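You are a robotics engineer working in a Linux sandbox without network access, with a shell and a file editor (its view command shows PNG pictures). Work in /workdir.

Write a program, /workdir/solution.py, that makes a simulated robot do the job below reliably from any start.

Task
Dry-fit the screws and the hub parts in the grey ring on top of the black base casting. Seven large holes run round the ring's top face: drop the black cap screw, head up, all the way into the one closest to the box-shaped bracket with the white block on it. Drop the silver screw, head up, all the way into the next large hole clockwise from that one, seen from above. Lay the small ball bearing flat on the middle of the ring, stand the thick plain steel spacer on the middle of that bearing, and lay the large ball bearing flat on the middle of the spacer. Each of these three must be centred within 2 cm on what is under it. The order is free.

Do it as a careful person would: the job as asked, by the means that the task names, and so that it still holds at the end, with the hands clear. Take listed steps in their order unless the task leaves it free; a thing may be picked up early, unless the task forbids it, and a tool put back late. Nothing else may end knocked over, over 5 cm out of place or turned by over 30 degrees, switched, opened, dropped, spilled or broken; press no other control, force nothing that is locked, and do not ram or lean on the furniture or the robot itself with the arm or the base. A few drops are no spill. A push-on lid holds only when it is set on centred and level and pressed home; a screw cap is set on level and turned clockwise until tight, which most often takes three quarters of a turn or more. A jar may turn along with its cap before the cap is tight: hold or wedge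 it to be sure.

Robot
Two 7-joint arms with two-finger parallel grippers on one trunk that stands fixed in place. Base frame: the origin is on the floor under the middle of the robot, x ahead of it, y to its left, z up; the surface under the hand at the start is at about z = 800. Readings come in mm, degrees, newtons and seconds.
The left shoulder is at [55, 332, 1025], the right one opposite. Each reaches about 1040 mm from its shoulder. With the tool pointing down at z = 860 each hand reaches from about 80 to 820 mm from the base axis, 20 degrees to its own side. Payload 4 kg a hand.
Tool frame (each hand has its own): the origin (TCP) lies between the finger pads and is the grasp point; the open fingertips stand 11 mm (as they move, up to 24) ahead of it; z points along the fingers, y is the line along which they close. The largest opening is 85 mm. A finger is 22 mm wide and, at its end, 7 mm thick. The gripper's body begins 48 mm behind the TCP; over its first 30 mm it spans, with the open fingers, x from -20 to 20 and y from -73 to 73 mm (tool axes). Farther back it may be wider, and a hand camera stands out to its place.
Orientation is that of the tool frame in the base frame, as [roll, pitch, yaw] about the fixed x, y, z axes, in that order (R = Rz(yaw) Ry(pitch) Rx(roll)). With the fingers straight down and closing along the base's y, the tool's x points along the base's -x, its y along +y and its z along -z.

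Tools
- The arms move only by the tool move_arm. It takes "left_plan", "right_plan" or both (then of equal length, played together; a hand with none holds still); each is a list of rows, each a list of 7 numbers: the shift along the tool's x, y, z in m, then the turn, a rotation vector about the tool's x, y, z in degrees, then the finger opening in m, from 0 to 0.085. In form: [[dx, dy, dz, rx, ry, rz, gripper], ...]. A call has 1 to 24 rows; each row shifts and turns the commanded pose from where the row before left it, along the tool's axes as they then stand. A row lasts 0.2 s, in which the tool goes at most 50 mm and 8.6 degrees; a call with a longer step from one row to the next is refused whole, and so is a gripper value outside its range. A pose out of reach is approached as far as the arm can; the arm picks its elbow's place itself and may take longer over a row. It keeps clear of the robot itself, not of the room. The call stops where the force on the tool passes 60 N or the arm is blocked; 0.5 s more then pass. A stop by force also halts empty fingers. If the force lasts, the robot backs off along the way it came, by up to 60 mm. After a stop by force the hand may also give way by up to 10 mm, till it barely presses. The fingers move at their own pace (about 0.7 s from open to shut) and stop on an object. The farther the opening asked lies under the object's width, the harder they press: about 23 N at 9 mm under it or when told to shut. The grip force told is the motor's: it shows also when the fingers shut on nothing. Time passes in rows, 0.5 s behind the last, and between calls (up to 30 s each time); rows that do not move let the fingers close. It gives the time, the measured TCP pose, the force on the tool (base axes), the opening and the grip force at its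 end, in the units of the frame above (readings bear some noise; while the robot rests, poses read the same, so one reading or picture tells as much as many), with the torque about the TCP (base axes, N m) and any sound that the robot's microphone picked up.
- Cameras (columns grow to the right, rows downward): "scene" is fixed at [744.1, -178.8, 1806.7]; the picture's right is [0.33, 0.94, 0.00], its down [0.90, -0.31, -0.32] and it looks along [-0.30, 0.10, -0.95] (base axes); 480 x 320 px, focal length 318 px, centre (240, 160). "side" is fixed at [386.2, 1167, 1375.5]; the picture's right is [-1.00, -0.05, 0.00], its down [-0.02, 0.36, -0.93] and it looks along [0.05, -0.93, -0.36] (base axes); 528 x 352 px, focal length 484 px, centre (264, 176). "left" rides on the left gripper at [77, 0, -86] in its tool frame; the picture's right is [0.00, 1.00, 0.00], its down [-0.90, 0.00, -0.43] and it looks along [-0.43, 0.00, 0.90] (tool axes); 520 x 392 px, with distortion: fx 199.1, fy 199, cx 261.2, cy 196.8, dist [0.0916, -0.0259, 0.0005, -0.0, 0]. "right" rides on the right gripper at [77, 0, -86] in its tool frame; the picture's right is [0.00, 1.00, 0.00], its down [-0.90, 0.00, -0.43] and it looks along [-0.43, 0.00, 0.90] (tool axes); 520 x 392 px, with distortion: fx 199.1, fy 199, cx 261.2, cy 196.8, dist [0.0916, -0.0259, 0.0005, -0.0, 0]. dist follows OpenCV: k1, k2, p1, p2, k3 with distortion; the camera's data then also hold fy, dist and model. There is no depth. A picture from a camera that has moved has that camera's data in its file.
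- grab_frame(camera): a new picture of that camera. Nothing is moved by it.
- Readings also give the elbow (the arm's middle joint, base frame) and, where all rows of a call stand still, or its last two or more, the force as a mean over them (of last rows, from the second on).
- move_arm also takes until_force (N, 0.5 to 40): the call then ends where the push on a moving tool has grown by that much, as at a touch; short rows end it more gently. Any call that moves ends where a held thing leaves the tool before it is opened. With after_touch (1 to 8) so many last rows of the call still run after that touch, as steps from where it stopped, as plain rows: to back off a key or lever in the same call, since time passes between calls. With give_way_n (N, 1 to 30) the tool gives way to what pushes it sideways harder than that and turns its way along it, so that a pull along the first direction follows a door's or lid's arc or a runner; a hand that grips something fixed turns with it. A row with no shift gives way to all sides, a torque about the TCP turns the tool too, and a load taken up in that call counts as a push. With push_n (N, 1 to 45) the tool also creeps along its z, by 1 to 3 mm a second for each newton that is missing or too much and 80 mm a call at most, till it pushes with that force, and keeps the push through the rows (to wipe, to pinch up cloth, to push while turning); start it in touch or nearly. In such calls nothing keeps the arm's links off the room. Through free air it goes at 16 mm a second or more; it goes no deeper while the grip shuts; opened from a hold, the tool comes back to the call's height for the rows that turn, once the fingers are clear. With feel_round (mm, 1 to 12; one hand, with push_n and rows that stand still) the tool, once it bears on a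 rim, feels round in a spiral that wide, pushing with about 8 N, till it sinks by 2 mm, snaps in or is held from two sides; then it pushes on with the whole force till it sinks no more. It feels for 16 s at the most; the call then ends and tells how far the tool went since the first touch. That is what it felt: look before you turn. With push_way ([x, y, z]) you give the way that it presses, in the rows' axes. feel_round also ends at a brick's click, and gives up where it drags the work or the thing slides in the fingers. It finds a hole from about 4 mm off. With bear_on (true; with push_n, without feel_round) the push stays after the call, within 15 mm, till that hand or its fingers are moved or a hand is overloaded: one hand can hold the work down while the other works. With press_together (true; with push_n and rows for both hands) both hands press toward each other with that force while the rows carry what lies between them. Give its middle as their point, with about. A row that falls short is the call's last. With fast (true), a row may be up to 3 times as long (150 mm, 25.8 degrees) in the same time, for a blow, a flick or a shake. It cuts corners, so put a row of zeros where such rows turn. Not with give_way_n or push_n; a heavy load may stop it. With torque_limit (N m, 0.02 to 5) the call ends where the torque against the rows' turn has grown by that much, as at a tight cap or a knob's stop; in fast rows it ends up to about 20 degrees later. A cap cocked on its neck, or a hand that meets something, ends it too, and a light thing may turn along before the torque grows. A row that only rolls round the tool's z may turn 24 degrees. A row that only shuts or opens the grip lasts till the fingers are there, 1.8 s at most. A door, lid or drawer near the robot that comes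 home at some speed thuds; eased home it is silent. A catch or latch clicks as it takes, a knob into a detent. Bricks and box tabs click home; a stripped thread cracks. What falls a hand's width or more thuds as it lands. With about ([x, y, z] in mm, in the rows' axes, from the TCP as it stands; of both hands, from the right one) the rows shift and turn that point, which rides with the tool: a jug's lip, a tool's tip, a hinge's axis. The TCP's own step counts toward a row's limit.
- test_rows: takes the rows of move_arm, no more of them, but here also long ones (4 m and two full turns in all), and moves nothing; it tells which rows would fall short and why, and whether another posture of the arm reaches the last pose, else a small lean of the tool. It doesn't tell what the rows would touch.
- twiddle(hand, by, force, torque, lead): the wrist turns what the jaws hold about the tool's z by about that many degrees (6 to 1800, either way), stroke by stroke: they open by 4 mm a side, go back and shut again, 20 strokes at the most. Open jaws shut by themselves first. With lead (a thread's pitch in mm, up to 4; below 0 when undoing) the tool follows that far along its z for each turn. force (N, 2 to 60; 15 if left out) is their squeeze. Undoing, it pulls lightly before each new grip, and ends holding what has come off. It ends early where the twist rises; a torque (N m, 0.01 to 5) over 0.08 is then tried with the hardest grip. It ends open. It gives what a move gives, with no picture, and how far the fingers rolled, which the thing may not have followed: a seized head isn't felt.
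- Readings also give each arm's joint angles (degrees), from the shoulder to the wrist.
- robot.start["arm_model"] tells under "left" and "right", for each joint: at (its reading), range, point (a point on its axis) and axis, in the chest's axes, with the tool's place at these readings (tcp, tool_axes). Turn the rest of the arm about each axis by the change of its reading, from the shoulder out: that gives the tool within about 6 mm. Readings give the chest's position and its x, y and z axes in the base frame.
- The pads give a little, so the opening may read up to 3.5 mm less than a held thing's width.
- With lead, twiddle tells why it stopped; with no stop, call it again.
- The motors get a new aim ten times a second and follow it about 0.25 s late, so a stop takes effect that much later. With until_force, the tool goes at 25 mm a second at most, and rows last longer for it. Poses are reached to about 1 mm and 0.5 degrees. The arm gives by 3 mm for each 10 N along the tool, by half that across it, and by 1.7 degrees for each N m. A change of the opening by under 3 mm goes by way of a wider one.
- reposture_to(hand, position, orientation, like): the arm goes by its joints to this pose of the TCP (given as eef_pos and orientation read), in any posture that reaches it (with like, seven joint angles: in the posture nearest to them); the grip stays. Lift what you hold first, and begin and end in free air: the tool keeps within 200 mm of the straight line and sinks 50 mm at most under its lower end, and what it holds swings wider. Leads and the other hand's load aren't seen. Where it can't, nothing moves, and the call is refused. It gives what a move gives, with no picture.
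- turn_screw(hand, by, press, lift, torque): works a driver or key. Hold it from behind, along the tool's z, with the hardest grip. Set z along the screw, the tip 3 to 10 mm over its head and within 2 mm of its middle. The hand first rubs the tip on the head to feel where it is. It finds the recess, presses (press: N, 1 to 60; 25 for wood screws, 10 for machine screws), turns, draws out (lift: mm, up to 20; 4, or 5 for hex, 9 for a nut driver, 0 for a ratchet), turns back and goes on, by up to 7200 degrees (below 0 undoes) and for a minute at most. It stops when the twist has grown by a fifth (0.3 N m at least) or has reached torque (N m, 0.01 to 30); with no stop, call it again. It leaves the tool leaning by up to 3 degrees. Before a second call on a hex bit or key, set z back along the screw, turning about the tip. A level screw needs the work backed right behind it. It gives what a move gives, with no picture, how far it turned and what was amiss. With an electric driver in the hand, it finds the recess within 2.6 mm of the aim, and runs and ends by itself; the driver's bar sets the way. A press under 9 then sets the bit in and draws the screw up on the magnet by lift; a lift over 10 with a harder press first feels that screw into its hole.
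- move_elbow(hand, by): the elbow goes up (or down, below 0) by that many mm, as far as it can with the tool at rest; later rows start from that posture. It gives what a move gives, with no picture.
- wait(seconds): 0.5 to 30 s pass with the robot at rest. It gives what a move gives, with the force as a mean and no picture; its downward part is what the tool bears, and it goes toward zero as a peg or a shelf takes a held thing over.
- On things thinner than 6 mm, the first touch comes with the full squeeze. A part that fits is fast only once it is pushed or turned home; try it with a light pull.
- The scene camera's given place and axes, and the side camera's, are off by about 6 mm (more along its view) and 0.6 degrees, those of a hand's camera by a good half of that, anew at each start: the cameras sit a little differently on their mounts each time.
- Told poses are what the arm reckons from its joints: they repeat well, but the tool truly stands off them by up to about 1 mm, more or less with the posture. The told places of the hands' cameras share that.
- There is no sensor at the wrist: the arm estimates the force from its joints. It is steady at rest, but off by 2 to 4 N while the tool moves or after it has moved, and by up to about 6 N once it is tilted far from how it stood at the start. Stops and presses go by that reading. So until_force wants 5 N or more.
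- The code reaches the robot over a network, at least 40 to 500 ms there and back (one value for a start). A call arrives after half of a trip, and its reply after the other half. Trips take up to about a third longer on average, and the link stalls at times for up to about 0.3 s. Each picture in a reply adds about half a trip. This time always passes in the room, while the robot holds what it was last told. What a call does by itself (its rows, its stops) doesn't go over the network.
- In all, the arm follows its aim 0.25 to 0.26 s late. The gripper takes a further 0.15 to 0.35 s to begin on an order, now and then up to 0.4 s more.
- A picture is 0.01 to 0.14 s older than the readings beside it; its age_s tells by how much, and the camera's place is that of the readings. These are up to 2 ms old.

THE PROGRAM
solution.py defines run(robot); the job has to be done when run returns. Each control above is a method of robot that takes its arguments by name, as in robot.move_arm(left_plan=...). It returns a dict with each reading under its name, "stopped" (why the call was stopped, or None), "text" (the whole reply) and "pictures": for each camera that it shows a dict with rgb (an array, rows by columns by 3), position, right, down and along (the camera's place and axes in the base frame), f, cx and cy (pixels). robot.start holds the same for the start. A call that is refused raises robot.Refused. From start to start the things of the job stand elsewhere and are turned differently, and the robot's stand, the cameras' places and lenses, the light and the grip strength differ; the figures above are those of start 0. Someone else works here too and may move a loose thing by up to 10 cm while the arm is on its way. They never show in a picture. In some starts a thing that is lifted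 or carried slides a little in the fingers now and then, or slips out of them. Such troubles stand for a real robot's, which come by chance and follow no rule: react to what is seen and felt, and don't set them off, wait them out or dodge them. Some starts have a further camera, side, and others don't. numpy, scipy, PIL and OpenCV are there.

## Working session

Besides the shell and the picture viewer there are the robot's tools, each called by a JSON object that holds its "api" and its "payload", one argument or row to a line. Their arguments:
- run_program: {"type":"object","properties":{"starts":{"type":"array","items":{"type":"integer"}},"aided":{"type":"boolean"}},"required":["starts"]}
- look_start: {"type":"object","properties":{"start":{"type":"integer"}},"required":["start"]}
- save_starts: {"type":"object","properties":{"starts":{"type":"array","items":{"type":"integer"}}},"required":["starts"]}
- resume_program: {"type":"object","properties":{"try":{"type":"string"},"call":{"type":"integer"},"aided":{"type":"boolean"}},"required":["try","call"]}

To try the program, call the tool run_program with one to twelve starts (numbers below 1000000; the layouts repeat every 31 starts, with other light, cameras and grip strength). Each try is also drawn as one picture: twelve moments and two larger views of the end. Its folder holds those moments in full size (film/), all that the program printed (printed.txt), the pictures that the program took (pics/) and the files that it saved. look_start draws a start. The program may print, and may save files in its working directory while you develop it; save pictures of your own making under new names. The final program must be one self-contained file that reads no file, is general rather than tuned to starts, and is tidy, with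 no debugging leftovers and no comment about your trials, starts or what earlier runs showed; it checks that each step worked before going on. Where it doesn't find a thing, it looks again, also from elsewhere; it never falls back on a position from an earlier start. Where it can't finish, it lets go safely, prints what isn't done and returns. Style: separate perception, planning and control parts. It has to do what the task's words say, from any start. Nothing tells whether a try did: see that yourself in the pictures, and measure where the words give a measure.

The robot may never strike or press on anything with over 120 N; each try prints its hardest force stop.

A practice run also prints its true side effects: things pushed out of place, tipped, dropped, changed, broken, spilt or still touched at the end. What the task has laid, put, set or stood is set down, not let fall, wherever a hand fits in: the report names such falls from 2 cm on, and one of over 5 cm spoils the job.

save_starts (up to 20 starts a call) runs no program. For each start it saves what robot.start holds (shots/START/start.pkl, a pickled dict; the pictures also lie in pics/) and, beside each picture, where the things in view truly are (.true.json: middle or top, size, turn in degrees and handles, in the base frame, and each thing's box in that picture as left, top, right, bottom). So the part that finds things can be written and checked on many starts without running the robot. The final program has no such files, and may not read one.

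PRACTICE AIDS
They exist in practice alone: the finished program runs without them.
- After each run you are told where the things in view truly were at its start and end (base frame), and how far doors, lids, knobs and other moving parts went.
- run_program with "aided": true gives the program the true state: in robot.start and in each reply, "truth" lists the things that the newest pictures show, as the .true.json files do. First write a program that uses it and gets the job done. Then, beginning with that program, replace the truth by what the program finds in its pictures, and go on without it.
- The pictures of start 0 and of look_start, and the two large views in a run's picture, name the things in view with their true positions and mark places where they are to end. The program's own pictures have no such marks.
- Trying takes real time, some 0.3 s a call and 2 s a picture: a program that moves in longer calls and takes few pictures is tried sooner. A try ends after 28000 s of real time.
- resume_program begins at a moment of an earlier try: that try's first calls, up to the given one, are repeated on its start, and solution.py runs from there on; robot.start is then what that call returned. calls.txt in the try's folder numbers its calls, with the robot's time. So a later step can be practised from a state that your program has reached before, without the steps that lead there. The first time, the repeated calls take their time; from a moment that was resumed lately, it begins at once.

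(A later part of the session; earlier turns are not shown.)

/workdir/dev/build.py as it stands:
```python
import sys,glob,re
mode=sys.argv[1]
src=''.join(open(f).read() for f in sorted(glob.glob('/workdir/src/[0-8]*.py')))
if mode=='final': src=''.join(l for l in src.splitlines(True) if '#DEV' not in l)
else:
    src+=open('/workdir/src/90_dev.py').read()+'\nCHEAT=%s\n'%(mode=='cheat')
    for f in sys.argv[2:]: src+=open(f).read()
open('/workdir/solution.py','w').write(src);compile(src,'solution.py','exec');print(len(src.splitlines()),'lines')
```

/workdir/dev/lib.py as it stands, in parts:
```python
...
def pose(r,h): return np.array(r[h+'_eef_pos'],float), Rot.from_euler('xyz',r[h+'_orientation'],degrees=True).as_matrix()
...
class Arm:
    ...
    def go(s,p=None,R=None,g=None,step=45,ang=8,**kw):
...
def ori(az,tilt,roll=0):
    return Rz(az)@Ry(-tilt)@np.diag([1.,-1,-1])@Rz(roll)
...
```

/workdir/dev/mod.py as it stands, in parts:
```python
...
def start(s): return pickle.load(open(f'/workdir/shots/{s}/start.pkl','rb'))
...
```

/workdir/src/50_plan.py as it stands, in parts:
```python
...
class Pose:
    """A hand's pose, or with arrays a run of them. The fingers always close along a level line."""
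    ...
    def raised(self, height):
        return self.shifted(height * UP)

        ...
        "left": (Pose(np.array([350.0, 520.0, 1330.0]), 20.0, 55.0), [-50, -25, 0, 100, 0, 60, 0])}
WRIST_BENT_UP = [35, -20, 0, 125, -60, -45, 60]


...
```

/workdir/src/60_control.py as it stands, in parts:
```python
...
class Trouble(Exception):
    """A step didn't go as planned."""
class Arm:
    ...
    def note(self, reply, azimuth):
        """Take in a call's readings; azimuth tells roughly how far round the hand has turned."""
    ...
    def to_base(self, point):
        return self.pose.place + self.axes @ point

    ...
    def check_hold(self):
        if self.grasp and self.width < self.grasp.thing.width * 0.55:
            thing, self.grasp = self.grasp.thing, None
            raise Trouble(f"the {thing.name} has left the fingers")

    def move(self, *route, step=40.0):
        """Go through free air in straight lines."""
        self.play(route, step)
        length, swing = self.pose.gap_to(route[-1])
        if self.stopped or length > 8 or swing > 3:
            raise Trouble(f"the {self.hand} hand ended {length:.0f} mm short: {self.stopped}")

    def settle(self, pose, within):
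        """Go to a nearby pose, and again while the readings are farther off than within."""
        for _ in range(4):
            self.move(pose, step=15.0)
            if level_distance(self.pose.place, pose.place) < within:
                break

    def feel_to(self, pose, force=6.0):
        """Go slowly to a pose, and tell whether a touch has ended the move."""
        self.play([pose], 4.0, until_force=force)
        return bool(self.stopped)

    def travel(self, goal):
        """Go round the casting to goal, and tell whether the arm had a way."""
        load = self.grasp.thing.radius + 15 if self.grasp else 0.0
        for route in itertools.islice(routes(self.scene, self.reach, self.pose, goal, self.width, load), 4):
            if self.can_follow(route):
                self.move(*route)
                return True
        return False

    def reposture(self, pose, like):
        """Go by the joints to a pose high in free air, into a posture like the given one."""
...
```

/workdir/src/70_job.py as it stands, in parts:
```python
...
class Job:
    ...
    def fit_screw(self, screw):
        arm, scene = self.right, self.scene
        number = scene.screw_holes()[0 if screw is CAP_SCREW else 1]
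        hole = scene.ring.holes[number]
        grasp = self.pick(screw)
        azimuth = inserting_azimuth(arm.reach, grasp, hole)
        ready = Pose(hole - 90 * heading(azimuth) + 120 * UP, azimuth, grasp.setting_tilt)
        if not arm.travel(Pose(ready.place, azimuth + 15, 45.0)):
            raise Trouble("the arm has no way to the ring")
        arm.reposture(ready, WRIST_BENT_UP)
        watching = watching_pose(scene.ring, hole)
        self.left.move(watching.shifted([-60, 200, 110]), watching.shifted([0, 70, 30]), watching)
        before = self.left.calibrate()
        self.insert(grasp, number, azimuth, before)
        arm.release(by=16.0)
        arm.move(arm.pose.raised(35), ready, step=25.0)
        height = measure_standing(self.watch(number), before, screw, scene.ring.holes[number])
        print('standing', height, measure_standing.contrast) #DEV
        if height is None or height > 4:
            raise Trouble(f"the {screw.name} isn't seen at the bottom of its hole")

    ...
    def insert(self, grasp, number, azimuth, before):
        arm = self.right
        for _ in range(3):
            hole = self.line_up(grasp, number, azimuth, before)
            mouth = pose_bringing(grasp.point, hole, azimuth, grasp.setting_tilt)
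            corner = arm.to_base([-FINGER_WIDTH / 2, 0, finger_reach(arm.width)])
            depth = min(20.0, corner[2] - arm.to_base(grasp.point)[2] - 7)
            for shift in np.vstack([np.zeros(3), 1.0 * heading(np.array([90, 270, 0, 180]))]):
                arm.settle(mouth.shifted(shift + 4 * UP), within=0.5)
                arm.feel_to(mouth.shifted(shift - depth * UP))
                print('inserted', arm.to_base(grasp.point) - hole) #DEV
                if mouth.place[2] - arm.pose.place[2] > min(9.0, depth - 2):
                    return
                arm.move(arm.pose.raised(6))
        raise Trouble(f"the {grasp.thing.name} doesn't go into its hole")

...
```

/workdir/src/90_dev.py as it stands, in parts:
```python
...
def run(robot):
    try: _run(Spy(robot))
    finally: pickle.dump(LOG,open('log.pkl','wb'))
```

{"api": "resume_program", "payload": {
  "try": "008_start3",
  "call": 66,
  "aided": true
}}

```text
start 3: the program ran to its end; ended at 334 s after 156 calls; force stops 0; side effects: screw is still touched; picture: runs/010_start3/film.png
truly, at the start (base frame, mm): cap screw middle [498.0, 51.0, 806.0], turned -90.0 degrees; front ring hole top [600.0, -200.0, 1108.0], turned -90.0 degrees; zinc screw middle [532.0, 150.0, 805.0], turned -90.0 degrees; front left ring hole top [635.0, -139.0, 1108.0], turned -90.0 degrees; small ball bearing middle [315.0, -70.0, 807.0], turned 43.0 degrees; gear ring face top [670.0, -200.0, 1134.0], turned -90.0 degrees; large steel spacer middle [338.0, 140.0, 817.0], turned 113.0 degrees; large ball bearing middle [415.0, 347.0, 809.0], turned -148.0 degrees; route card middle [540.0, 320.0, 801.0], turned -86.0 degrees; base casting middle [667.0, -200.0, 967.0], turned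 -90.0 degrees; oil bottle cap middle [720.0, 190.0, 1003.0], turned -90.0 degrees; pin tray middle [493.0, 550.0, 812.0], turned -90.0 degrees; pre-inked stamp middle [700.0, 350.0, 834.0], turned -90.0 degrees; oil bottle middle [720.0, 190.0, 904.0], turned -90.0 degrees
truly, at the end (base frame, mm): cap screw middle [601.0, -200.0, 1131.0], turned -37.0 degrees; front ring hole top [600.0, -200.0, 1108.0], turned -90.0 degrees; zinc screw middle [634.0, -139.0, 1127.0], turned 18.0 degrees; front left ring hole top [635.0, -139.0, 1108.0], turned -90.0 degrees; small ball bearing middle [315.0, -70.0, 807.0], turned 43.0 degrees; gear ring face top [670.0, -200.0, 1134.0], turned -90.0 degrees; large steel spacer middle [338.0, 140.0, 817.0], turned 113.0 degrees; large ball bearing middle [415.0, 347.0, 809.0], turned -148.0 degrees; base casting middle [667.0, -200.0, 967.0], turned -90.0 degrees; oil bottle cap middle [720.0, 190.0, 1003.0], turned -90.0 degrees; oil bottle middle [720.0, 190.0, 904.0], turned -90.0 degrees; rubber mallet middle [750.0, 80.0, 829.0], turned -2.0 degrees
 [0.84, -0.84, 0.69] True [-3.4, -0.2, 0.7] 15.6
P [0.3 0.4] [-0.   1.   3.2] [0.46, -0.71, -3.1] False [-3.8, -0.3, 1.5] 15.6
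P [-0.5  0.2] [ 0.5 -0.3  3.6] [-0.61, 0.03, 0.45] True [-4.7, -0.6, 1.7] 15.6
P [0.6 0.4] [0.3 0.  3.4] [0.54, 1.13, 0.63] True [-3.6, -1.2, 2.4] 15.6
P [-0.4 -0.4] [-0.2 -1.4  3.6] [-0.84, -0.14, -2.92] False [-3.3, -1.8, 1.1] 15.6
P [ 0.  -0.7] [ 0.3 -1.5  2.6] [0.27, -1.04, 0.23] True [-3.6, -0.4, -0.3] 15.6
P [ 1.3 -0.3] [ 1.5 -0.3  3.2] [1.29, -1.23, 0.66] False [-4.0, -0.6, 4.1] 15.6
P [ 0.5 -0.2] [-0.1 -0.7  2.7] [0.21, 0.01, -3.14] False [-2.7, -0.5, 0.4] 15.6
P [1.2 0.8] [2.  1.  3.3] [0.95, 0.01, -2.82] False [-3.9, 0.1, 0.8] 15.6
P [ 0.7 -1.3] [ 0.4 -1.8  3.5] [-0.04, -1.78, 0.42] True [-2.3, -2.1, 1.5] 15.6
P [0.3 0.4] [ 0.7 -0.   3.3] [0.1, 0.69, 0.42] True [-2.9, -0.5, 2.1] 15.6
P [ 0.9 -0.4] [ 1.  -1.   3.2] [1.05, -0.35, 0.72] False [-1.8, -1.1, 5.5] 15.6
P [ 1.4 -0.8] [ 1.8 -1.   3.6] [1.84, -0.66, 0.58] False [-1.4, 0.2, 4.9] 15.6
P [-0.1  0.6] [-0.8  0.4  2.4] [-0.13, 0.45, 0.32] False [-3.3, -0.7, 4.1] 15.6
P [0.3 1.2] [-0.7  1.9  3.3] [0.25, 1.17, 0.6] True [-2.6, -0.2, 2.2] 15.6
[{'name': 'cap screw', 'centre': [600.0, -199.0, 1156.0], 'size': [16.0, 15.0, 45.0], 'yaw': -35.0, 'tilt': 0, 'foot_top_z': [1134.0, 1179.0]}] [ 583.2 -193.9 1175.6]
(0, -1.5) 2.5 4 from [-1.1 -2.   0.4] to [  0.8  -0.5 -25.1] dt 11.5  it sank and bears again, or i [-4.0, -0.9, 1.2] 15.6
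[([601.0, -200.0, 1131.0], 1, [1108.0, 1154.0])]
(-1.5, 0) 2.5 4 from [-1.7  0.   0.2] to [ -0.5  -1.6 -25.2] dt 7.1  it sank and bears again, or i [-4.6, -0.5, 1.7] 15.6
[([600.0, -201.0, 1131.0], 1, [1108.0, 1154.0])]
(-1.5, 1) 2.5 4 from [-2.2  0.4  0.4] to [ -0.9  -1.5 -25.3] dt 7.6  it sank and bears again, or i [-3.4, -0.9, 3.0] 15.6
[([600.0, -200.0, 1131.0], 2, [1108.0, 1154.0])]
(0, 1.5) 2.5 4 from [0.1 1.6 0.1] to [ -1.   -1.  -25.4] dt 7.6  it sank and bears again, or i [-3.1, -0.3, 2.7] 15.6
[([600.0, -201.0, 1131.0], 1, [1108.0, 1154.0])]
(2, 1) 2.5 4 from [1.6 0.5 0.1] to [  1.5  -1.1 -25.4] dt 7.5  it sank and bears again, or i [-2.5, -0.6, 2.7] 15.6
[([601.0, -200.0, 1131.0], 3, [1108.0, 1154.0])]
(-1.2, -1) 2.5 3 from [-1.2 -1.1 -0.2] to [  0.5  -1.6 -25.7] dt 11.3  it sank and bears again, or i [-4.1, -0.7, 2.6] 15.6
[([600.0, -201.0, 1131.0], 2, [1108.0, 1154.0])]
(1, 1.5) 2.5 3 from [ 1.3  0.8 -0.4] to [  2.1  -0.9 -25.6] dt 7.8  it sank and bears again, or i [-2.6, -1.3, 3.2] 15.2
[([601.0, -200.0, 1131.0], 4, [1108.0, 1154.0])]
```

```bash
cd /workdir; cut -c1-200 runs/010_start3/printed.txt
```

```text
P [ 0.4 -0.1] [0.4 0.2 2.8] [0.78, -0.47, -3.6] False [-3.3, -0.6, 1.3] 15.6
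P [0.7 0.1] [ 0.4 -0.1  2.3] [0.29, -0.64, -3.0] False [-3.2, -0.7, 1.1] 15.6
P [-0.   0.2] [-0.3  0.2  2.5] [-0.22, -0.26, -3.2] False [-3.8, -0.4, 1.2] 15.6
P [1.1 0.6] [1.2 0.5 2.7] [1.09, 0.55, 0.62] False [-3.8, 0.1, 5.2] 15.6
P [-0.1 -0.8] [ 0.1 -1.7  2.7] [0.16, 0.14, -3.13] False [-3.6, 0.4, 1.1] 15.6
P [-0.1  0. ] [ 0.1 -0.1  2.6] [0.01, -0.47, -2.64] False [-3.5, -1.4, 0.3] 15.6
P [-1.1 -0.1] [-0.3 -0.5  2.4] [-1.09, -0.28, -2.14] False [-3.3, -0.8, 1.0] 15.6
P [-0.5 -0.4] [-1.1 -1.4  2.4] [0.21, -0.48, -2.14] False [-4.1, -1.2, 0.4] 15.6
P [-0.  -0.2] [-0.8  0.2  2.6] [0.24, 0.25, -3.33] False [-3.0, -0.7, 0.7] 15.6
P [0.6 0.6] [0.7 0.7 2.6] [0.65, 0.36, 0.39] True [-3.1, -1.2, 1.4] 15.6
P [0.2 0.8] [0.2 0.8 3.1] [0.28, 1.39, 0.49] True [-3.8, -1.2, 1.3] 15.6
P [-0.1  0.2] [-0.3 -0.7  2.9] [0.09, 0.74, 0.55] False [-3.3, -1.7, 4.8] 15.6
P [0.8 0.1] [0.4 0.5 3.5] [0.93, 0.01, -3.33] False [-3.5, 0.1, 1.6] 15.6
P [-0.1 -0.6] [-0.1 -0.5  3.1] [-0.01, 0.06, -3.36] False [-3.6, 0.0, 1.5] 15.6
P [0.  0.1] [-0.8  0.1  2.8] [0.47, -0.01, -3.93] False [-2.8, -0.2, 1.1] 15.6
P [-0.3 -0.1] [-0.7 -0.1  3.7] [0.38, -0.62, -3.21] False [-3.4, -1.4, 0.8] 15.6
P [0.2 0.3] [0.6 0.3 2.4] [0.24, -0.05, -2.6] False [-3.1, -2.0, 1.2] 15.6
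P [0.4 0.2] [0.6 1.3 2.8] [0.13, -0.3, -3.07] False [-3.1, -1.0, 0.6] 15.6
P [-0.1 -0.1] [ 0.2 -0.3  3.4] [-0.02, 0.48, -4.12] False [-4.0, -0.4, 1.1] 15.6
P [0.8 0.9] [-0.1  1.8  2.4] [1.17, 0.84, 0.39] False [-3.7, -1.5, 4.9] 15.6
P [-0.5  0.9] [-0.1  1.2  3.4] [-0.35, 0.49, -3.91] False [-3.1, -0.8, 0.2] 15.6
P [1.1 0.5] [0.6 0.8 2.1] [0.59, 0.25, -3.0] False [-3.3, -0.4, 1.7] 15.6
P [ 0.5 -0.2] [ 0.8 -0.7  3.9] [0.85, -0.24, -3.89] False [-3.7, 0.2, 1.6] 15.6
P [1.2 1.2] [1.1 1.1 3.4] [0.74, 1.03, 0.49] True [-4.4, -0.5, 1.3] 15.6
P [1.4 0.8] [1.8 0.9 3.4] [1.68, 0.8, 0.42] True [-3.5, -1.1, 2.8] 15.6
P [ 0.5 -0.7] [-0.1 -0.9  3.9] [0.84, -0.84, 0.69] True [-3.4, -0.2, 0.7] 15.6
P [0.3 0.4] [-0.   1.   3.2] [0.46, -0.71, -3.1] False [-3.8, -0.3, 1.5] 15.6
P [-0.5  0.2] [ 0.5 -0.3  3.6] [-0.61, 0.03, 0.45] True [-4.7, -0.6, 1.7] 15.6
P [0.6 0.4] [0.3 0.  3.4] [0.54, 1.13, 0.63] True [-3.6, -1.2, 2.4] 15.6
P [-0.4 -0.4] [-0.2 -1.4  3.6] [-0.84, -0.14, -2.92] False [-3.3, -1.8, 1.1] 15.6
P [ 0.  -0.7] [ 0.3 -1.5  2.6] [0.27, -1.04, 0.23] True [-3.6, -0.4, -0.3] 15.6
P [ 1.3 -0.3] [ 1.5 -0.3  3.2] [1.29, -1.23, 0.66] False [-4.0, -0.6, 4.1] 15.6
P [ 0.5 -0.2] [-0.1 -0.7  2.7] [0.21, 0.01, -3.14] False [-2.7, -0.5, 0.4] 15.6
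P [1.2 0.8] [2.  1.  3.3] [0.95, 0.01, -2.82] False [-3.9, 0.1, 0.8] 15.6
P [ 0.7 -1.3] [ 0.4 -1.8  3.5] [-0.04, -1.78, 0.42] True [-2.3, -2.1, 1.5] 15.6
P [0.3 0.4] [ 0.7 -0.   3.3] [0.1, 0.69, 0.42] True [-2.9, -0.5, 2.1] 15.6
P [ 0.9 -0.4] [ 1.  -1.   3.2] [1.05, -0.35, 0.72] False [-1.8, -1.1, 5.5] 15.6
P [ 1.4 -0.8] [ 1.8 -1.   3.6] [1.84, -0.66, 0.58] False [-1.4, 0.2, 4.9] 15.6
P [-0.1  0.6] [-0.8  0.4  2.4] [-0.13, 0.45, 0.32] False [-3.3, -0.7, 4.1] 15.6
P [0.3 1.2] [-0.7  1.9  3.3] [0.25, 1.17, 0.6] True [-2.6, -0.2, 2.2] 15.6
[{'name': 'cap screw', 'centre': [600.0, -199.0, 1156.0], 'size': [16.0, 15.0, 45.0], 'yaw': -35.0, 'tilt': 0, 'foot_top_z': [1134.0, 1179.0]}] [ 583.2 -193.9 1175.6]
(0, -1.5) 2.5 4 from [-1.1 -2.   0.4] to [  0.8  -0.5 -25.1] dt 11.5  it sank and bears again, or i [-4.0, -0.9, 1.2] 15.6
[([601.0, -200.0, 1131.0], 1, [1108.0, 1154.0])]
(-1.5, 0) 2.5 4 from [-1.7  0.   0.2] to [ -0.5  -1.6 -25.2] dt 7.1  it sank and bears again, or i [-4.6, -0.5, 1.7] 15.6
[([600.0, -201.0, 1131.0], 1, [1108.0, 1154.0])]
(-1.5, 1) 2.5 4 from [-2.2  0.4  0.4] to [ -0.9  -1.5 -25.3] dt 7.6  it sank and bears again, or i [-3.4, -0.9, 3.0] 15.6
[([600.0, -200.0, 1131.0], 2, [1108.0, 1154.0])]
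(0, 1.5) 2.5 4 from [0.1 1.6 0.1] to [ -1.   -1.  -25.4] dt 7.6  it sank and bears again, or i [-3.1, -0.3, 2.7] 15.6
[([600.0, -201.0, 1131.0], 1, [1108.0, 1154.0])]
(2, 1) 2.5 4 from [1.6 0.5 0.1] to [  1.5  -1.1 -25.4] dt 7.5  it sank and bears again, or i [-2.5, -0.6, 2.7] 15.6
[([601.0, -200.0, 1131.0], 3, [1108.0, 1154.0])]
(-1.2, -1) 2.5 3 from [-1.2 -1.1 -0.2] to [  0.5  -1.6 -25.7] dt 11.3  it sank and bears again, or i [-4.1, -0.7, 2.6] 15.6
[([600.0, -201.0, 1131.0], 2, [1108.0, 1154.0])]
(1, 1.5) 2.5 3 from [ 1.3  0.8 -0.4] to [  2.1  -0.9 -25.6] dt 7.8  it sank and bears again, or i [-2.6, -1.3, 3.2] 15.2
[([601.0, -200.0, 1131.0], 4, [1108.0, 1154.0])]
```

```bash
cd /workdir; python - <<'E'
p='/workdir/src/70_job.py';s=open(p).read()
s=s.replace('''        if not arm.travel(Pose(ready.place, azimuth + 15, 45.0)):
            raise Trouble("the arm has no way to the ring")
        arm.reposture(ready, WRIST_BENT_UP)
''','''        if not arm.travel(ready):
            raise Trouble("the arm has no way to the ring")
''')
a=s.index("            for shift in np.vstack([np.zeros(3)");b=s.index('''        raise Trouble(f"the {grasp.thing.name} doesn't go into''')
s=s[:a]+'''            arm.settle(mouth.raised(4), within=0.8)
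            arm.feel_to(mouth.raised(-depth), force=5.0)
            print('inserted', arm.to_base(grasp.point) - hole) #DEV
            if mouth.place[2] - arm.pose.place[2] < 4:
                arm.feel_round()
                print('felt round', arm.to_base(grasp.point) - hole) #DEV
            if mouth.place[2] - arm.pose.place[2] > min(9.0, depth - 2):
                return
            arm.move(mouth.raised(8))
'''+s[b:]
open(p,'w').write(s)
p='/workdir/src/60_control.py';s=open(p).read()
s=s.replace('''    def travel(self''','''    def feel_round(self):
        """Rub the held screw's tip lightly round where it stands, till it sinks."""
        reply = self.robot.move_arm(**{f"{self.hand}_plan": [[0, 0, 0, 0, 0, 0, self.opening / 1000]] * 3},
                                    push_n=4, feel_round=2.5, push_way=(-UP @ self.axes).tolist())
        self.note(reply, self.pose.azimuth)
        self.check_hold()

    def travel(self''')
open(p,'w').write(s)
p='/workdir/src/50_plan.py';s=open(p).read()
s=s.replace("WRIST_BENT_UP = [35, -20, 0, 125, -60, -45, 60]\n","");open(p,'w').write(s)
p='/workdir/src/90_dev.py';s=open(p).read()
s=s.replace("LOG=[];","""import builtins
OUT=[]
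def print(*a):
    OUT.append(' '.join(str(x) for x in a).replace('array','').split(': the force on the tool changed')[0])
    if str(a[0]).startswith(('Trouble','Not fit','Both')): builtins.print(*a)
LOG=[];""").replace("    finally: pickle.dump(LOG,open('log.pkl','wb'))","    finally: pickle.dump(LOG,open('log.pkl','wb')); open('dev.txt','w').write('\\n'.join(OUT))")
open(p,'w').write(s)
E
python dev/build.py cheat
```

```text
1333 lines
```

{"api": "run_program", "payload": {
  "starts": [0,1,2,4,5,6,7,8],
  "aided": true
}}

```text
start 0: the program ran to its end; ended at 280 s after 162 calls; force stops 0; side effects: none; picture: runs/011_start0/film.png
truly, at the start (base frame, mm): cap screw middle [548.0, 101.0, 806.0], turned -90.0 degrees; front ring hole top [650.0, -150.0, 1108.0], turned -90.0 degrees; zinc screw middle [582.0, 200.0, 805.0], turned -90.0 degrees; front left ring hole top [685.0, -89.0, 1108.0], turned -90.0 degrees; small ball bearing middle [403.0, -136.0, 807.0], turned -53.0 degrees; gear ring face top [720.0, -150.0, 1134.0], turned -90.0 degrees; large steel spacer middle [460.0, 141.0, 817.0], turned 125.0 degrees; large ball bearing middle [339.0, 301.0, 809.0], turned -106.0 degrees; route card middle [590.0, 370.0, 801.0], turned -86.0 degrees; oil bottle cap middle [770.0, 240.0, 1003.0], turned -90.0 degrees; base casting middle [717.0, -150.0, 967.0], turned -90.0 degrees
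truly, at the end (base frame, mm): cap screw middle [651.0, -149.0, 1131.0], turned -31.0 degrees; front ring hole top [650.0, -150.0, 1108.0], turned -90.0 degrees; zinc screw middle [685.0, -88.0, 1127.0], turned 7.0 degrees; front left ring hole top [685.0, -89.0, 1108.0], turned -90.0 degrees; small ball bearing middle [720.0, -149.0, 1131.0], turned -10.0 degrees; gear ring face top [720.0, -150.0, 1134.0], turned -90.0 degrees; large steel spacer middle [721.0, -149.0, 1156.0], turned 91.0 degrees; large ball bearing middle [721.0, -149.0, 1182.0], turned -157.0 degrees
Trouble: the spacer has left the fingers.
Both screws and the three hub parts are fitted.

start 1: the program ran to its end; ended at 324 s after 179 calls; force stops 0; side effects: none; picture: runs/011_start1/film.png
truly, at the start (base frame, mm): cap screw middle [498.0, 51.0, 806.0], turned -90.0 degrees; front ring hole top [600.0, -200.0, 1108.0], turned -90.0 degrees; zinc screw middle [532.0, 150.0, 805.0], turned -90.0 degrees; front left ring hole top [635.0, -139.0, 1108.0], turned -90.0 degrees; small ball bearing middle [350.0, 3.0, 807.0], turned 150.0 degrees; gear ring face top [670.0, -200.0, 1134.0], turned -90.0 degrees; large steel spacer middle [235.0, -47.0, 817.0], turned -113.0 degrees; large ball bearing middle [367.0, 319.0, 809.0], turned -109.0 degrees; route card middle [540.0, 320.0, 801.0], turned -86.0 degrees; base casting middle [667.0, -200.0, 967.0], turned -90.0 degrees; oil bottle cap middle [720.0, 190.0, 1003.0], turned -90.0 degrees; pin tray middle [493.0, 550.0, 812.0], turned -90.0 degrees; pre-inked stamp middle [700.0, 350.0, 834.0], turned -90.0 degrees; oil bottle middle [720.0, 190.0, 904.0], turned -90.0 degrees
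truly, at the end (base frame, mm): cap screw middle [600.0, -200.0, 1131.0], turned -51.0 degrees; front ring hole top [600.0, -200.0, 1108.0], turned -90.0 degrees; zinc screw middle [635.0, -139.0, 1127.0], turned 24.0 degrees; front left ring hole top [635.0, -139.0, 1108.0], turned -90.0 degrees; small ball bearing middle [671.0, -199.0, 1131.0], turned 157.0 degrees; gear ring face top [670.0, -200.0, 1134.0], turned -90.0 degrees; large steel spacer middle [673.0, -200.0, 1156.0], turned 134.0 degrees; large ball bearing middle [673.0, -200.0, 1182.0], turned -167.0 degrees; base casting middle [667.0, -200.0, 967.0], turned -90.0 degrees
Trouble: the small bearing has left the fingers.
Trouble: the spacer has left the fingers.
Both screws and the three hub parts are fitted.

start 2: the program ran to its end; ended at 352 s after 170 calls; force stops 0; side effects: none; picture: runs/011_start2/film.png
truly, at the start (base frame, mm): cap screw middle [498.0, 51.0, 806.0], turned -90.0 degrees; front ring hole top [600.0, -200.0, 1108.0], turned -90.0 degrees; zinc screw middle [532.0, 150.0, 805.0], turned -90.0 degrees; front left ring hole top [635.0, -139.0, 1108.0], turned -90.0 degrees; small ball bearing middle [335.0, -14.0, 807.0], turned 126.0 degrees; gear ring face top [670.0, -200.0, 1134.0], turned -90.0 degrees; large steel spacer middle [239.0, -8.0, 817.0], turned 180.0 degrees; large ball bearing middle [268.0, 140.0, 809.0], turned -21.0 degrees; route card middle [540.0, 320.0, 801.0], turned -86.0 degrees; base casting middle [667.0, -200.0, 967.0], turned -90.0 degrees; oil bottle cap middle [720.0, 190.0, 1003.0], turned -90.0 degrees; pin tray middle [493.0, 550.0, 812.0], turned -90.0 degrees; pre-inked stamp middle [700.0, 350.0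, 834.0], turned -90.0 degrees; oil bottle middle [720.0, 190.0, 904.0], turned -90.0 degrees
truly, at the end (base frame, mm): cap screw middle [600.0, -200.0, 1131.0], turned -13.0 degrees; front ring hole top [600.0, -200.0, 1108.0], turned -90.0 degrees; zinc screw middle [635.0, -139.0, 1127.0], turned -7.0 degrees; front left ring hole top [635.0, -139.0, 1108.0], turned -90.0 degrees; small ball bearing middle [669.0, -200.0, 1131.0], turned 148.0 degrees; gear ring face top [670.0, -200.0, 1134.0], turned -90.0 degrees; large steel spacer middle [424.0, -207.0, 817.0], turned 92.0 degrees; large ball bearing middle [268.0, 140.0, 809.0], turned -21.0 degrees; base casting middle [667.0, -200.0, 967.0], turned -90.0 degrees
Trouble: the small bearing has left the fingers.
Trouble: the spacer has left the fingers.
Trouble: the spacer has left the fingers.
Trouble: the spacer has left the fingers.
Not fitted: spacer, large bearing

start 4: the program ran to its end; ended at 275 s after 138 calls; force stops 0; side effects: none; picture: runs/011_start4/film.png
truly, at the start (base frame, mm): cap screw middle [498.0, 1.0, 806.0], turned -90.0 degrees; front ring hole top [600.0, -250.0, 1108.0], turned -90.0 degrees; zinc screw middle [532.0, 100.0, 805.0], turned -90.0 degrees; front left ring hole top [635.0, -189.0, 1108.0], turned -90.0 degrees; small ball bearing middle [432.0, -27.0, 807.0], turned 88.0 degrees; gear ring face top [670.0, -250.0, 1134.0], turned -90.0 degrees; large steel spacer middle [254.0, 97.0, 817.0], turned 116.0 degrees; large ball bearing middle [440.0, 242.0, 809.0], turned 171.0 degrees; base casting middle [667.0, -250.0, 967.0], turned -90.0 degrees; route card middle [540.0, 270.0, 801.0], turned -86.0 degrees; pin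 tray middle [493.0, 500.0, 812.0], turned -90.0 degrees; oil bottle cap middle [720.0, 140.0, 1003.0], turned -90.0 degrees; pre-inked stamp middle [700.0, 300.0, 834.0], turned -90.0 degrees
truly, at the end (base frame, mm): cap screw middle [599.0, -250.0, 1131.0], turned -39.0 degrees; front ring hole top [600.0, -250.0, 1108.0], turned -90.0 degrees; zinc screw middle [634.0, -190.0, 1127.0], turned 15.0 degrees; front left ring hole top [635.0, -189.0, 1108.0], turned -90.0 degrees; small ball bearing middle [671.0, -250.0, 1131.0], turned 107.0 degrees; gear ring face top [670.0, -250.0, 1134.0], turned -90.0 degrees; large steel spacer middle [671.0, -250.0, 1156.0], turned 29.0 degrees; large ball bearing middle [673.0, -251.0, 1182.0], turned 119.0 degrees; base casting middle [667.0, -250.0, 967.0], turned -90.0 degrees
Both screws and the three hub parts are fitted.

start 5: the program ran to its end; ended at 277 s after 157 calls; force stops 0; side effects: none; picture: runs/011_start5/film.png
truly, at the start (base frame, mm): cap screw middle [498.0, 1.0, 806.0], turned -90.0 degrees; front ring hole top [600.0, -250.0, 1108.0], turned -90.0 degrees; zinc screw middle [532.0, 100.0, 805.0], turned -90.0 degrees; front left ring hole top [635.0, -189.0, 1108.0], turned -90.0 degrees; small ball bearing middle [288.0, -321.0, 807.0], turned 149.0 degrees; gear ring face top [670.0, -250.0, 1134.0], turned -90.0 degrees; large steel spacer middle [273.0, 7.0, 817.0], turned -162.0 degrees; large ball bearing middle [277.0, 249.0, 809.0], turned 139.0 degrees; base casting middle [667.0, -250.0, 967.0], turned -90.0 degrees; route card middle [540.0, 270.0, 801.0], turned -86.0 degrees; pin tray middle [493.0, 500.0, 812.0], turned -90.0 degrees;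 oil bottle cap middle [720.0, 140.0, 1003.0], turned -90.0 degrees; pre-inked stamp middle [700.0, 300.0, 834.0], turned -90.0 degrees
truly, at the end (base frame, mm): cap screw middle [599.0, -250.0, 1131.0], turned -38.0 degrees; front ring hole top [600.0, -250.0, 1108.0], turned -90.0 degrees; zinc screw middle [634.0, -189.0, 1127.0], turned 17.0 degrees; front left ring hole top [635.0, -189.0, 1108.0], turned -90.0 degrees; small ball bearing middle [672.0, -249.0, 1131.0], turned -86.0 degrees; gear ring face top [670.0, -250.0, 1134.0], turned -90.0 degrees; large steel spacer middle [672.0, -249.0, 1156.0], turned 80.0 degrees; large ball bearing middle [672.0, -248.0, 1182.0], turned 79.0 degrees; base casting middle [667.0, -250.0, 967.0], turned -90.0 degrees
Both screws and the three hub parts are fitted.

start 6: the program ran to its end; ended at 305 s after 141 calls; force stops 0; side effects: none; picture: runs/011_start6/film.png
truly, at the start (base frame, mm): cap screw middle [548.0, 51.0, 806.0], turned -90.0 degrees; front ring hole top [650.0, -200.0, 1108.0], turned -90.0 degrees; zinc screw middle [582.0, 150.0, 805.0], turned -90.0 degrees; front left ring hole top [685.0, -139.0, 1108.0], turned -90.0 degrees; small ball bearing middle [296.0, -167.0, 807.0], turned -151.0 degrees; gear ring face top [720.0, -200.0, 1134.0], turned -90.0 degrees; large steel spacer middle [342.0, 236.0, 817.0], turned -65.0 degrees; large ball bearing middle [400.0, 15.0, 809.0], turned -172.0 degrees; route card middle [590.0, 320.0, 801.0], turned -86.0 degrees; base casting middle [717.0, -200.0, 967.0], turned -90.0 degrees; pin tray middle [543.0, 550.0, 812.0], turned -90.0 degrees; oil bottle cap middle [770.0, 190.0, 1003.0], turned -90.0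 degrees
truly, at the end (base frame, mm): cap screw middle [650.0, -199.0, 1131.0], turned -16.0 degrees; front ring hole top [650.0, -200.0, 1108.0], turned -90.0 degrees; zinc screw middle [684.0, -138.0, 1127.0], turned 15.0 degrees; front left ring hole top [685.0, -139.0, 1108.0], turned -90.0 degrees; small ball bearing middle [720.0, -199.0, 1131.0], turned -85.0 degrees; gear ring face top [720.0, -200.0, 1134.0], turned -90.0 degrees; large steel spacer middle [721.0, -198.0, 1156.0], turned -116.0 degrees; large ball bearing middle [722.0, -197.0, 1182.0], turned 154.0 degrees
Both screws and the three hub parts are fitted.

start 7: the program ran to its end; ended at 249 s after 143 calls; force stops 0; side effects: none; picture: runs/011_start7/film.png
truly, at the start (base frame, mm): cap screw middle [498.0, 101.0, 806.0], turned -90.0 degrees; front ring hole top [600.0, -150.0, 1108.0], turned -90.0 degrees; zinc screw middle [532.0, 200.0, 805.0], turned -90.0 degrees; front left ring hole top [635.0, -89.0, 1108.0], turned -90.0 degrees; small ball bearing middle [406.0, -134.0, 807.0], turned -154.0 degrees; gear ring face top [670.0, -150.0, 1134.0], turned -90.0 degrees; large steel spacer middle [395.0, 78.0, 817.0], turned -85.0 degrees; large ball bearing middle [422.0, 216.0, 809.0], turned 129.0 degrees; route card middle [540.0, 370.0, 801.0], turned -86.0 degrees; oil bottle cap middle [720.0, 240.0, 1003.0], turned -90.0 degrees; base casting middle [667.0, -150.0, 967.0], turned -90.0 degrees; pin tray middle [493.0, 600.0, 812.0], turned -90.0 degrees; oil bottle middle [720.0, 240.0, 904.0], turned -90.0 degrees; pre-inked stamp middle [700.0, 400.0, 834.0], turned -90.0 degrees
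truly, at the end (base frame, mm): cap screw middle [601.0, -150.0, 1131.0], turned -26.0 degrees; front ring hole top [600.0, -150.0, 1108.0], turned -90.0 degrees; zinc screw middle [634.0, -89.0, 1127.0], turned 23.0 degrees; front left ring hole top [635.0, -89.0, 1108.0], turned -90.0 degrees; small ball bearing middle [670.0, -149.0, 1131.0], turned -107.0 degrees; gear ring face top [670.0, -150.0, 1134.0], turned -90.0 degrees; large steel spacer middle [670.0, -148.0, 1156.0], turned -119.0 degrees; large ball bearing middle [670.0, -148.0, 1182.0], turned 88.0 degrees; base casting middle [667.0, -150.0, 967.0], turned -90.0 degrees
Both screws and the three hub parts are fitted.

start 8: the program ran to its end; ended at 325 s after 186 calls; force stops 0; side effects: none; picture: runs/011_start8/film.png
truly, at the start (base frame, mm): cap screw middle [498.0, 101.0, 806.0], turned -90.0 degrees; front ring hole top [600.0, -150.0, 1108.0], turned -90.0 degrees; zinc screw middle [532.0, 200.0, 805.0], turned -90.0 degrees; front left ring hole top [635.0, -89.0, 1108.0], turned -90.0 degrees; small ball bearing middle [375.0, -113.0, 807.0], turned -44.0 degrees; gear ring face top [670.0, -150.0, 1134.0], turned -90.0 degrees; large steel spacer middle [331.0, 258.0, 817.0], turned 17.0 degrees; large ball bearing middle [363.0, 384.0, 809.0], turned -160.0 degrees; route card middle [540.0, 370.0, 801.0], turned -86.0 degrees; oil bottle cap middle [720.0, 240.0, 1003.0], turned -90.0 degrees; base casting middle [667.0, -150.0, 967.0], turned -90.0 degrees; pin tray middle [493.0, 600.0, 812.0], turned -90.0 degrees; oil bottle middle [720.0, 240.0, 904.0], turned -90.0 degrees; pre-inked stamp middle [700.0, 400.0, 834.0], turned -90.0 degrees
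truly, at the end (base frame, mm): cap screw middle [600.0, -150.0, 1131.0], turned -24.0 degrees; front ring hole top [600.0, -150.0, 1108.0], turned -90.0 degrees; zinc screw middle [634.0, -89.0, 1127.0], turned 44.0 degrees; front left ring hole top [635.0, -89.0, 1108.0], turned -90.0 degrees; small ball bearing middle [670.0, -149.0, 1131.0], turned 4.0 degrees; gear ring face top [670.0, -150.0, 1134.0], turned -90.0 degrees; large steel spacer middle [672.0, -148.0, 1156.0], turned -32.0 degrees; large ball bearing middle [672.0, -148.0, 1182.0], turned 151.0 degrees; base casting middle [667.0, -150.0, 967.0], turned -90.0 degrees
Trouble: the small bearing has left the fingers.
Trouble: the large bearing has left the fingers.
Both screws and the three hub parts are fitted.
```

```bash
cd /workdir; for s in 0 1 2 8; do echo == $s; grep -B4 -A0 Trouble runs/011_start$s/dev.txt | sed 's/ q \[.*el \[[^]]*\]//' | cut -c1-220; grep truth runs/011_start$s/dev.txt | grep -v screw; done
```

```text
== 0
   #107 t199 move R 8 [456.2, 136.0, 833.3] w 77.1 F [-1.4, 1.0, 2.1]  
   #108 t202 move R 1 [456.3, 136.1, 833.3] w 54.1 F [-0.6, 1.4, 1.3]  
   #109 t204 move R 5 [454.6, 135.3, 944.0] w 54.1 F [0.0, 1.9, -6.3]  
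   #111 t207 move R 18 [526.5, -27.7, 1242.4] w 0.0 F [1.9, -0.8, -1.1] stopped in row 14 (right hand): the held thing left the tool; the commanded pose is now the measured one ['heard: thud, thud']
Trouble: the spacer has left the fingers.
      truth: small ball bearing [718.0, -147.0, 1187.0] tilt 0 yaw -9.0
      truth: small ball bearing [720.0, -149.0, 1131.0] tilt 0 yaw -10.0
      truth: large steel spacer [402.0, 45.0, 817.0] tilt 0 yaw 124.0
      truth: large steel spacer [719.0, -150.0, 1211.0] tilt 0 yaw 91.0
      truth: large steel spacer [721.0, -149.0, 1156.0] tilt 0 yaw 91.0
      truth: large ball bearing [719.0, -150.0, 1234.0] tilt 0 yaw -157.0
      truth: large ball bearing [721.0, -149.0, 1182.0] tilt 0 yaw -157.0
== 1
   #75 t151 move R 8 [343.2, 2.2, 825.9] w 75.1 F [0.2, -1.2, 0.9]  
   #76 t153 move R 1 [343.1, 2.2, 826.0] w 49.6 F [0.1, -1.0, 0.9]  
   #77 t154 move R 5 [342.8, 1.6, 936.7] w 49.6 F [1.3, -0.3, -1.4]  
   #79 t156 move R 16 [389.0, -61.4, 1099.6] w 0.0 F [0.0, -1.4, -0.3] stopped in row 6 (right hand): the held thing left the tool; the commanded pose is now the measured one ['heard: thud']
Trouble: the small bearing has left the fingers.
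--
   #121 t222 move R 8 [239.8, -52.1, 834.6] w 77.2 F [0.1, -0.1, 1.2]  
   #122 t224 move R 1 [239.6, -52.1, 834.8] w 53.5 F [-0.7, -0.5, 3.9]  
   #123 t226 move R 5 [239.1, -50.7, 944.5] w 43.2 F [-0.1, 1.0, -0.3]  
   #125 t227 move R 22 [239.3, -51.6, 943.9] w 0.0 F [-0.6, 0.5, 0.1] stopped in row 1 (right hand): the held thing left the tool; the commanded pose is now the measured one 
Trouble: the spacer has left the fingers.
      truth: small ball bearing [355.0, 9.0, 807.0] tilt 0 yaw 157.0
      truth: small ball bearing [670.0, -198.0, 1190.0] tilt 0 yaw 157.0
      truth: small ball bearing [671.0, -199.0, 1131.0] tilt 0 yaw 157.0
      truth: large steel spacer [236.0, -51.0, 817.0] tilt 0 yaw -93.0
      truth: large steel spacer [671.0, -200.0, 1210.0] tilt 1 yaw 135.0
      truth: large steel spacer [673.0, -200.0, 1156.0] tilt 0 yaw 134.0
      truth: large ball bearing [670.0, -201.0, 1236.0] tilt 1 yaw -167.0
      truth: large ball bearing [673.0, -200.0, 1182.0] tilt 0 yaw -167.0
== 2
   #74 t165 move R 1 [327.1, -13.7, 856.8] w 74.8 F [0.9, -0.4, -1.0]  
   #75 t169 move R 8 [328.0, -13.7, 826.9] w 74.8 F [0.7, 0.0, -0.5]  
   #76 t171 move R 1 [328.1, -13.5, 826.6] w 52.0 F [3.4, 0.8, -0.7]  
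   #77 t173 move R 5 [327.8, -13.1, 936.9] w 0.0 F [-0.5, -0.4, -1.1] stopped in row 5 (right hand): the held thing left the tool; the commanded pose is now the measured one 
Trouble: the small bearing has left the fingers.
--
   #118 t248 move R 1 [243.0, -13.3, 864.8] w 77.2 F [0.8, 1.1, 1.3]  
   #119 t251 move R 8 [243.3, -13.1, 833.8] w 77.2 F [1.9, 0.7, 0.7]  
   #120 t253 move R 1 [243.3, -13.3, 833.8] w 53.6 F [2.4, 0.1, 1.1]  
   #121 t255 move R 5 [243.4, -13.0, 944.9] w 0.0 F [2.0, 0.6, -0.2] stopped in row 5 (right hand): the held thing left the tool; the commanded pose is now the measured one 
Trouble: the spacer has left the fingers.
--
   #138 t292 move R 8 [240.6, -18.9, 834.4] w 76.8 F [0.3, -0.1, 1.6]  
   #139 t294 move R 1 [240.9, -19.1, 834.7] w 52.8 F [-0.9, -1.3, 1.1]  
   #140 t296 move R 5 [239.8, -18.9, 944.6] w 52.8 F [0.9, -1.4, -5.2]  
   #142 t300 move R 21 [490.7, -143.4, 1244.3] w 0.0 F [2.8, -0.3, -1.1] stopped in row 18 (right hand): the held thing left the tool; the commanded pose is now the measured one ['heard: thud']
Trouble: the spacer has left the fingers.
--
   #162 t337 move R 8 [402.6, -102.1, 833.8] w 77.2 F [1.4, 1.0, 0.0]  
   #163 t340 move R 1 [402.8, -101.8, 834.3] w 53.2 F [0.5, -1.2, 0.0]  
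   #164 t341 move R 5 [403.2, -101.6, 944.9] w 53.2 F [1.2, 0.4, -7.9]  
   #166 t344 move R 16 [426.0, -258.3, 1210.1] w 0.0 F [-1.3, -0.4, 1.3] stopped in row 10 (right hand): the held thing left the tool; the commanded pose is now the measured one ['heard: thud']
Trouble: the spacer has left the fingers.
      truth: small ball bearing [336.0, -12.0, 807.0] tilt 0 yaw 127.0
      truth: small ball bearing [668.0, -201.0, 1182.0] tilt 1 yaw 147.0
      truth: small ball bearing [669.0, -200.0, 1131.0] tilt 0 yaw 148.0
      truth: large steel spacer [236.0, -14.0, 817.0] tilt 0 yaw -167.0
      truth: large steel spacer [410.0, -104.0, 817.0] tilt 0 yaw 97.0
== 8
   #87 t172 move R 1 [369.7, -109.2, 856.7] w 74.8 F [-0.5, 1.7, 2.3]  
   #88 t174 move R 8 [370.6, -109.8, 826.9] w 74.8 F [0.6, 2.2, 1.0]  
   #89 t176 move R 1 [370.6, -109.8, 826.9] w 52.0 F [1.2, 2.2, 0.7]  
   #90 t178 move R 5 [368.3, -110.6, 937.4] w 0.0 F [-0.9, 1.0, 0.2] stopped in row 5 (right hand): the held thing left the tool; the commanded pose is now the measured one 
Trouble: the small bearing has left the fingers.
--
   #154 t278 move R 1 [360.9, 382.2, 850.9] w 85.2 F [1.3, -0.3, -0.6]  
   #155 t280 move R 8 [361.9, 381.6, 818.9] w 85.2 F [0.7, -0.4, -1.0]  
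   #156 t282 move R 1 [361.8, 381.7, 820.0] w 79.2 F [2.0, -1.3, 0.2]  
   #157 t284 move R 5 [361.9, 381.8, 931.6] w 0.0 F [1.9, -0.3, -1.3] stopped in row 5 (right hand): the held thing left the tool; the commanded pose is now the measured one 
Trouble: the large bearing has left the fingers.
      truth: small ball bearing [669.0, -150.0, 1185.0] tilt 0 yaw 4.0
      truth: small ball bearing [670.0, -149.0, 1131.0] tilt 0 yaw 4.0
      truth: large steel spacer [672.0, -149.0, 1211.0] tilt 0 yaw -31.0
      truth: large steel spacer [672.0, -148.0, 1156.0] tilt 0 yaw -32.0
      truth: large ball bearing [365.0, 384.0, 809.0] tilt 0 yaw -159.0
      truth: large ball bearing [675.0, -149.0, 1238.0] tilt 0 yaw 151.0
      truth: large ball bearing [672.0, -148.0, 1182.0] tilt 0 yaw 151.0
```

```bash
cd /workdir; for s in 0 1 2 4 5 6 7 8; do echo -n "== $s: "; grep -A1 'move R 8 \[.*8[0-9][0-9]\.[0-9]\]' runs/011_start$s/dev.txt | grep 'R 1 ' | sed 's/.* w \([0-9.]*\) .*/\1/' | tr '\n' ' '; echo; grep -E '^(held|touch|hanging|inserted|felt|standing)' runs/011_start$s/dev.txt | sed 's/\([0-9]\.[0-9][0-9]\)[0-9]*/\1/g; s/hole.*//' | tr '\n' ';' | tr -s ' '; echo; done; grep -n -E ' 29[0-9]\.| 24[89]\.| 25[0-5]\.| 16[5-9]\.| 17[0-3]\.' runs/011_start2/calls.txt
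```

```text
== 0: 12.5 15.7 51.8 54.1 54.1 78.7 
hanging (([-0.6, 0. , 4. ]), 1.21) 0.57 11.33 ;inserted [-0.5 -0.2 -8.6];standing -1.53 0.55;hanging (([-2.2, 0. , -2.2]), -0.18) 0.93 20.50 ;inserted [ 0.3 -0.2 -0.2];felt round [ -0.7 0.6 -25.4];standing -0.25 0.57;held [-1.2 -0.1 -0.7];touch True 1.23;held [0.5 0.9 0.3];touch True 0.77;held [-0.5 0. -0.4];touch True 1.54;
== 1: 12.4 15.6 49.6 49.6 53.5 54.0 78.0 
hanging (([-0.6, 0. , 2.8]), -1.31) 0.55 14.70 ;inserted [ 0.3 0.6 -12.9];standing -0.96 0.55;hanging (([-0.7, 0.2, 0.1]), -2.62) 0.91 20.49 ;hanging (([-0.1, 0. , -0.2]), 0.09) 0.93 20.08 ;inserted [ 0.6 -0.3 -19.9];standing -0.75 0.58;held [ 0.4 -0.2 0.2];touch True -1.15;held [0.1 0. 0. ];touch True 1.57;held [-2.8 -0.1 -1.6];touch True -0.23;
== 2: 12.4 15.6 52.0 52.0 53.6 52.8 53.2 
hanging (([-2.8, 0. , 4.5]), -2.53) 0.52 14.67 ;hanging (([-0.1, 0. , 0.2]), 0.84) 0.32 10.0 ;inserted [ 0.3 0.1 -10.1];standing -1.28 0.61;hanging (([-2. , 0.5, -1.6]), -0.46) 0.96 20.51 ;inserted [ -0.4 -0.1 -19.6];standing -0.28 0.56;held [-1.9 -0.1 -1.1];touch True 3.56;
== 4: 12.5 15.6 51.1 53.0 78.4 
hanging (([-1.3, 0.1, 3.5]), -0.18) 0.70 14.67 ;inserted [ -0.2 0. -12.4];standing -0.81 0.55;hanging (([-1.4, 0.5, -1.3]), 1.68) 0.92 20.47 ;inserted [0.4 0.4 0.7];felt round [ 0.5 0.1 -24.7];standing 0.03 0.60;held [-0.2 0.1 -0.1];touch True 1.38;held [-0.7 -0. -0.4];touch True 1.21;held [-0.5 0. -0.3];touch True 1.40;
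== 5: 12.2 15.7 52.1 53.9 76.3 
hanging (([-0.1, 0. , 2.4]), -1.78) 0.64 14.66 ;inserted [ -0.4 0.2 -13.9];standing -0.84 0.59;hanging (([-1.3, 0.5, -0.8]), 0.56) 0.92 20.48 ;inserted [0.6 0.3 0.5];felt round [ -1.5 0.8 -25. ];standing -0.18 0.65;held [ 0.5 -0. 0.3];touch True 1.11;held [0.6 0.2 0.3];touch True 1.54;held [ 0.1 -0.1 0.1];touch True 2.13;
== 6: 12.4 15.6 51.6 53.2 76.4 
hanging (([-2. , 0. , 3.3]), -2.15) 0.70 13.33 ;inserted [ -0.3 0.4 -10.4];standing -1.28 0.65;hanging (([-2.4, 0. , -0.2]), 0.18) 0.91 20.51 ;inserted [ 0.2 0.7 -0.1];felt round [ 0.3 0.8 -25.5];standing -0.75 0.56;held [-0.2 0.1 -0.1];touch True 1.63;held [-1. 0.1 -0.6];touch True 1.26;held [-0.7 0. -0.4];touch True 1.06;
== 7: 12.5 15.6 51.9 53.8 76.0 
hanging (([-2.4, 0. , 4.1]), -0.46) 0.51 12.22 ;inserted [ 0.2 0.1 -9.2];standing -0.68 0.50;hanging (([-1.9, 0.2, -0.6]), 1.03) 0.94 20.47 ;inserted [ 0.4 -0.3 -19.6];standing 0.03 0.46;held [0.1 0. 0. ];touch True 0.42;held [-0.8 0.1 -0.5];touch True 1.05;held [-0.4 -0. -0.2];touch True 0.15;
== 8: 12.3 15.6 52.0 52.0 54.0 79.2 79.2 
hanging (([0.5, 0. , 3.7]), -3.09) 0.64 12.22 ;hanging (([-0.9, 0. , -0.6]), 6.18) 0.67 10.0 ;hanging (([-0.1, 0. , -1. ]), -0.56) 0.55 10.0 ;inserted [ 0.1 0.1 -10.6];standing -0.90 0.53;hanging (([-1.3, 0.1, -0.2]), -0.09) 0.93 20.47 ;inserted [ 0.1 0.4 -19.7];standing -0.21 0.65;held [-1.5 -0.1 -0.9];touch True 0.32;held [0.4 0.8 0.2];touch True -0.93;held [-0.1 -0.1 -0. ];touch True -0.84;
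74:74 165.4 s move_arm
75:75 168.8 s move_arm
76:76 170.9 s move_arm
77:77 173.3 s move_arm
78:78 173.6 s test_rows
118:118 248.2 s move_arm
119:119 250.8 s move_arm
120:120 252.9 s move_arm
121:121 255.3 s move_arm
122:122 255.6 s test_rows
138:138 291.7 s move_arm
139:139 293.8 s move_arm
140:140 295.6 s move_arm
141:141 296.0 s test_rows
```

```bash
cd /workdir; cat dev/lib.py > solution.py; cat >> solution.py <<'E'
def run(robot):
    R=Arm(robot,'right');R.g=0
    import io,contextlib
    def q(*a,**k):
        with contextlib.redirect_stdout(io.StringIO()): r=R.go(*a,**k)
        T=[t for t in r['truth'] if t['name']=='large steel spacer']
        print('t',r['time'],R.p,'w',r['right_width'],'g',r['right_grip_force'],[((np.array(t['centre'])-R.p)@R.R,t['tilt']) for t in T],(r['stopped'] or '')[:60])
        return r
    p0,O0=R.p.copy(),R.R.copy()
    print(robot.start['right_grip_force'])
    for k in range(1,5): q(p0+[0,0,27*k])
    p1=np.array([490,-143,1244.]);O1=ori(20,30);p0=R.p.copy();rv=Rot.from_matrix(O0.T@O1).as_rotvec()
    for k in range(1,11):
        r=q(p0+(p1-p0)*k/10,O0@Rot.from_rotvec(rv*k/10).as_matrix())
        if r['right_width']<20: break
E
```

```text
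(no output)
```

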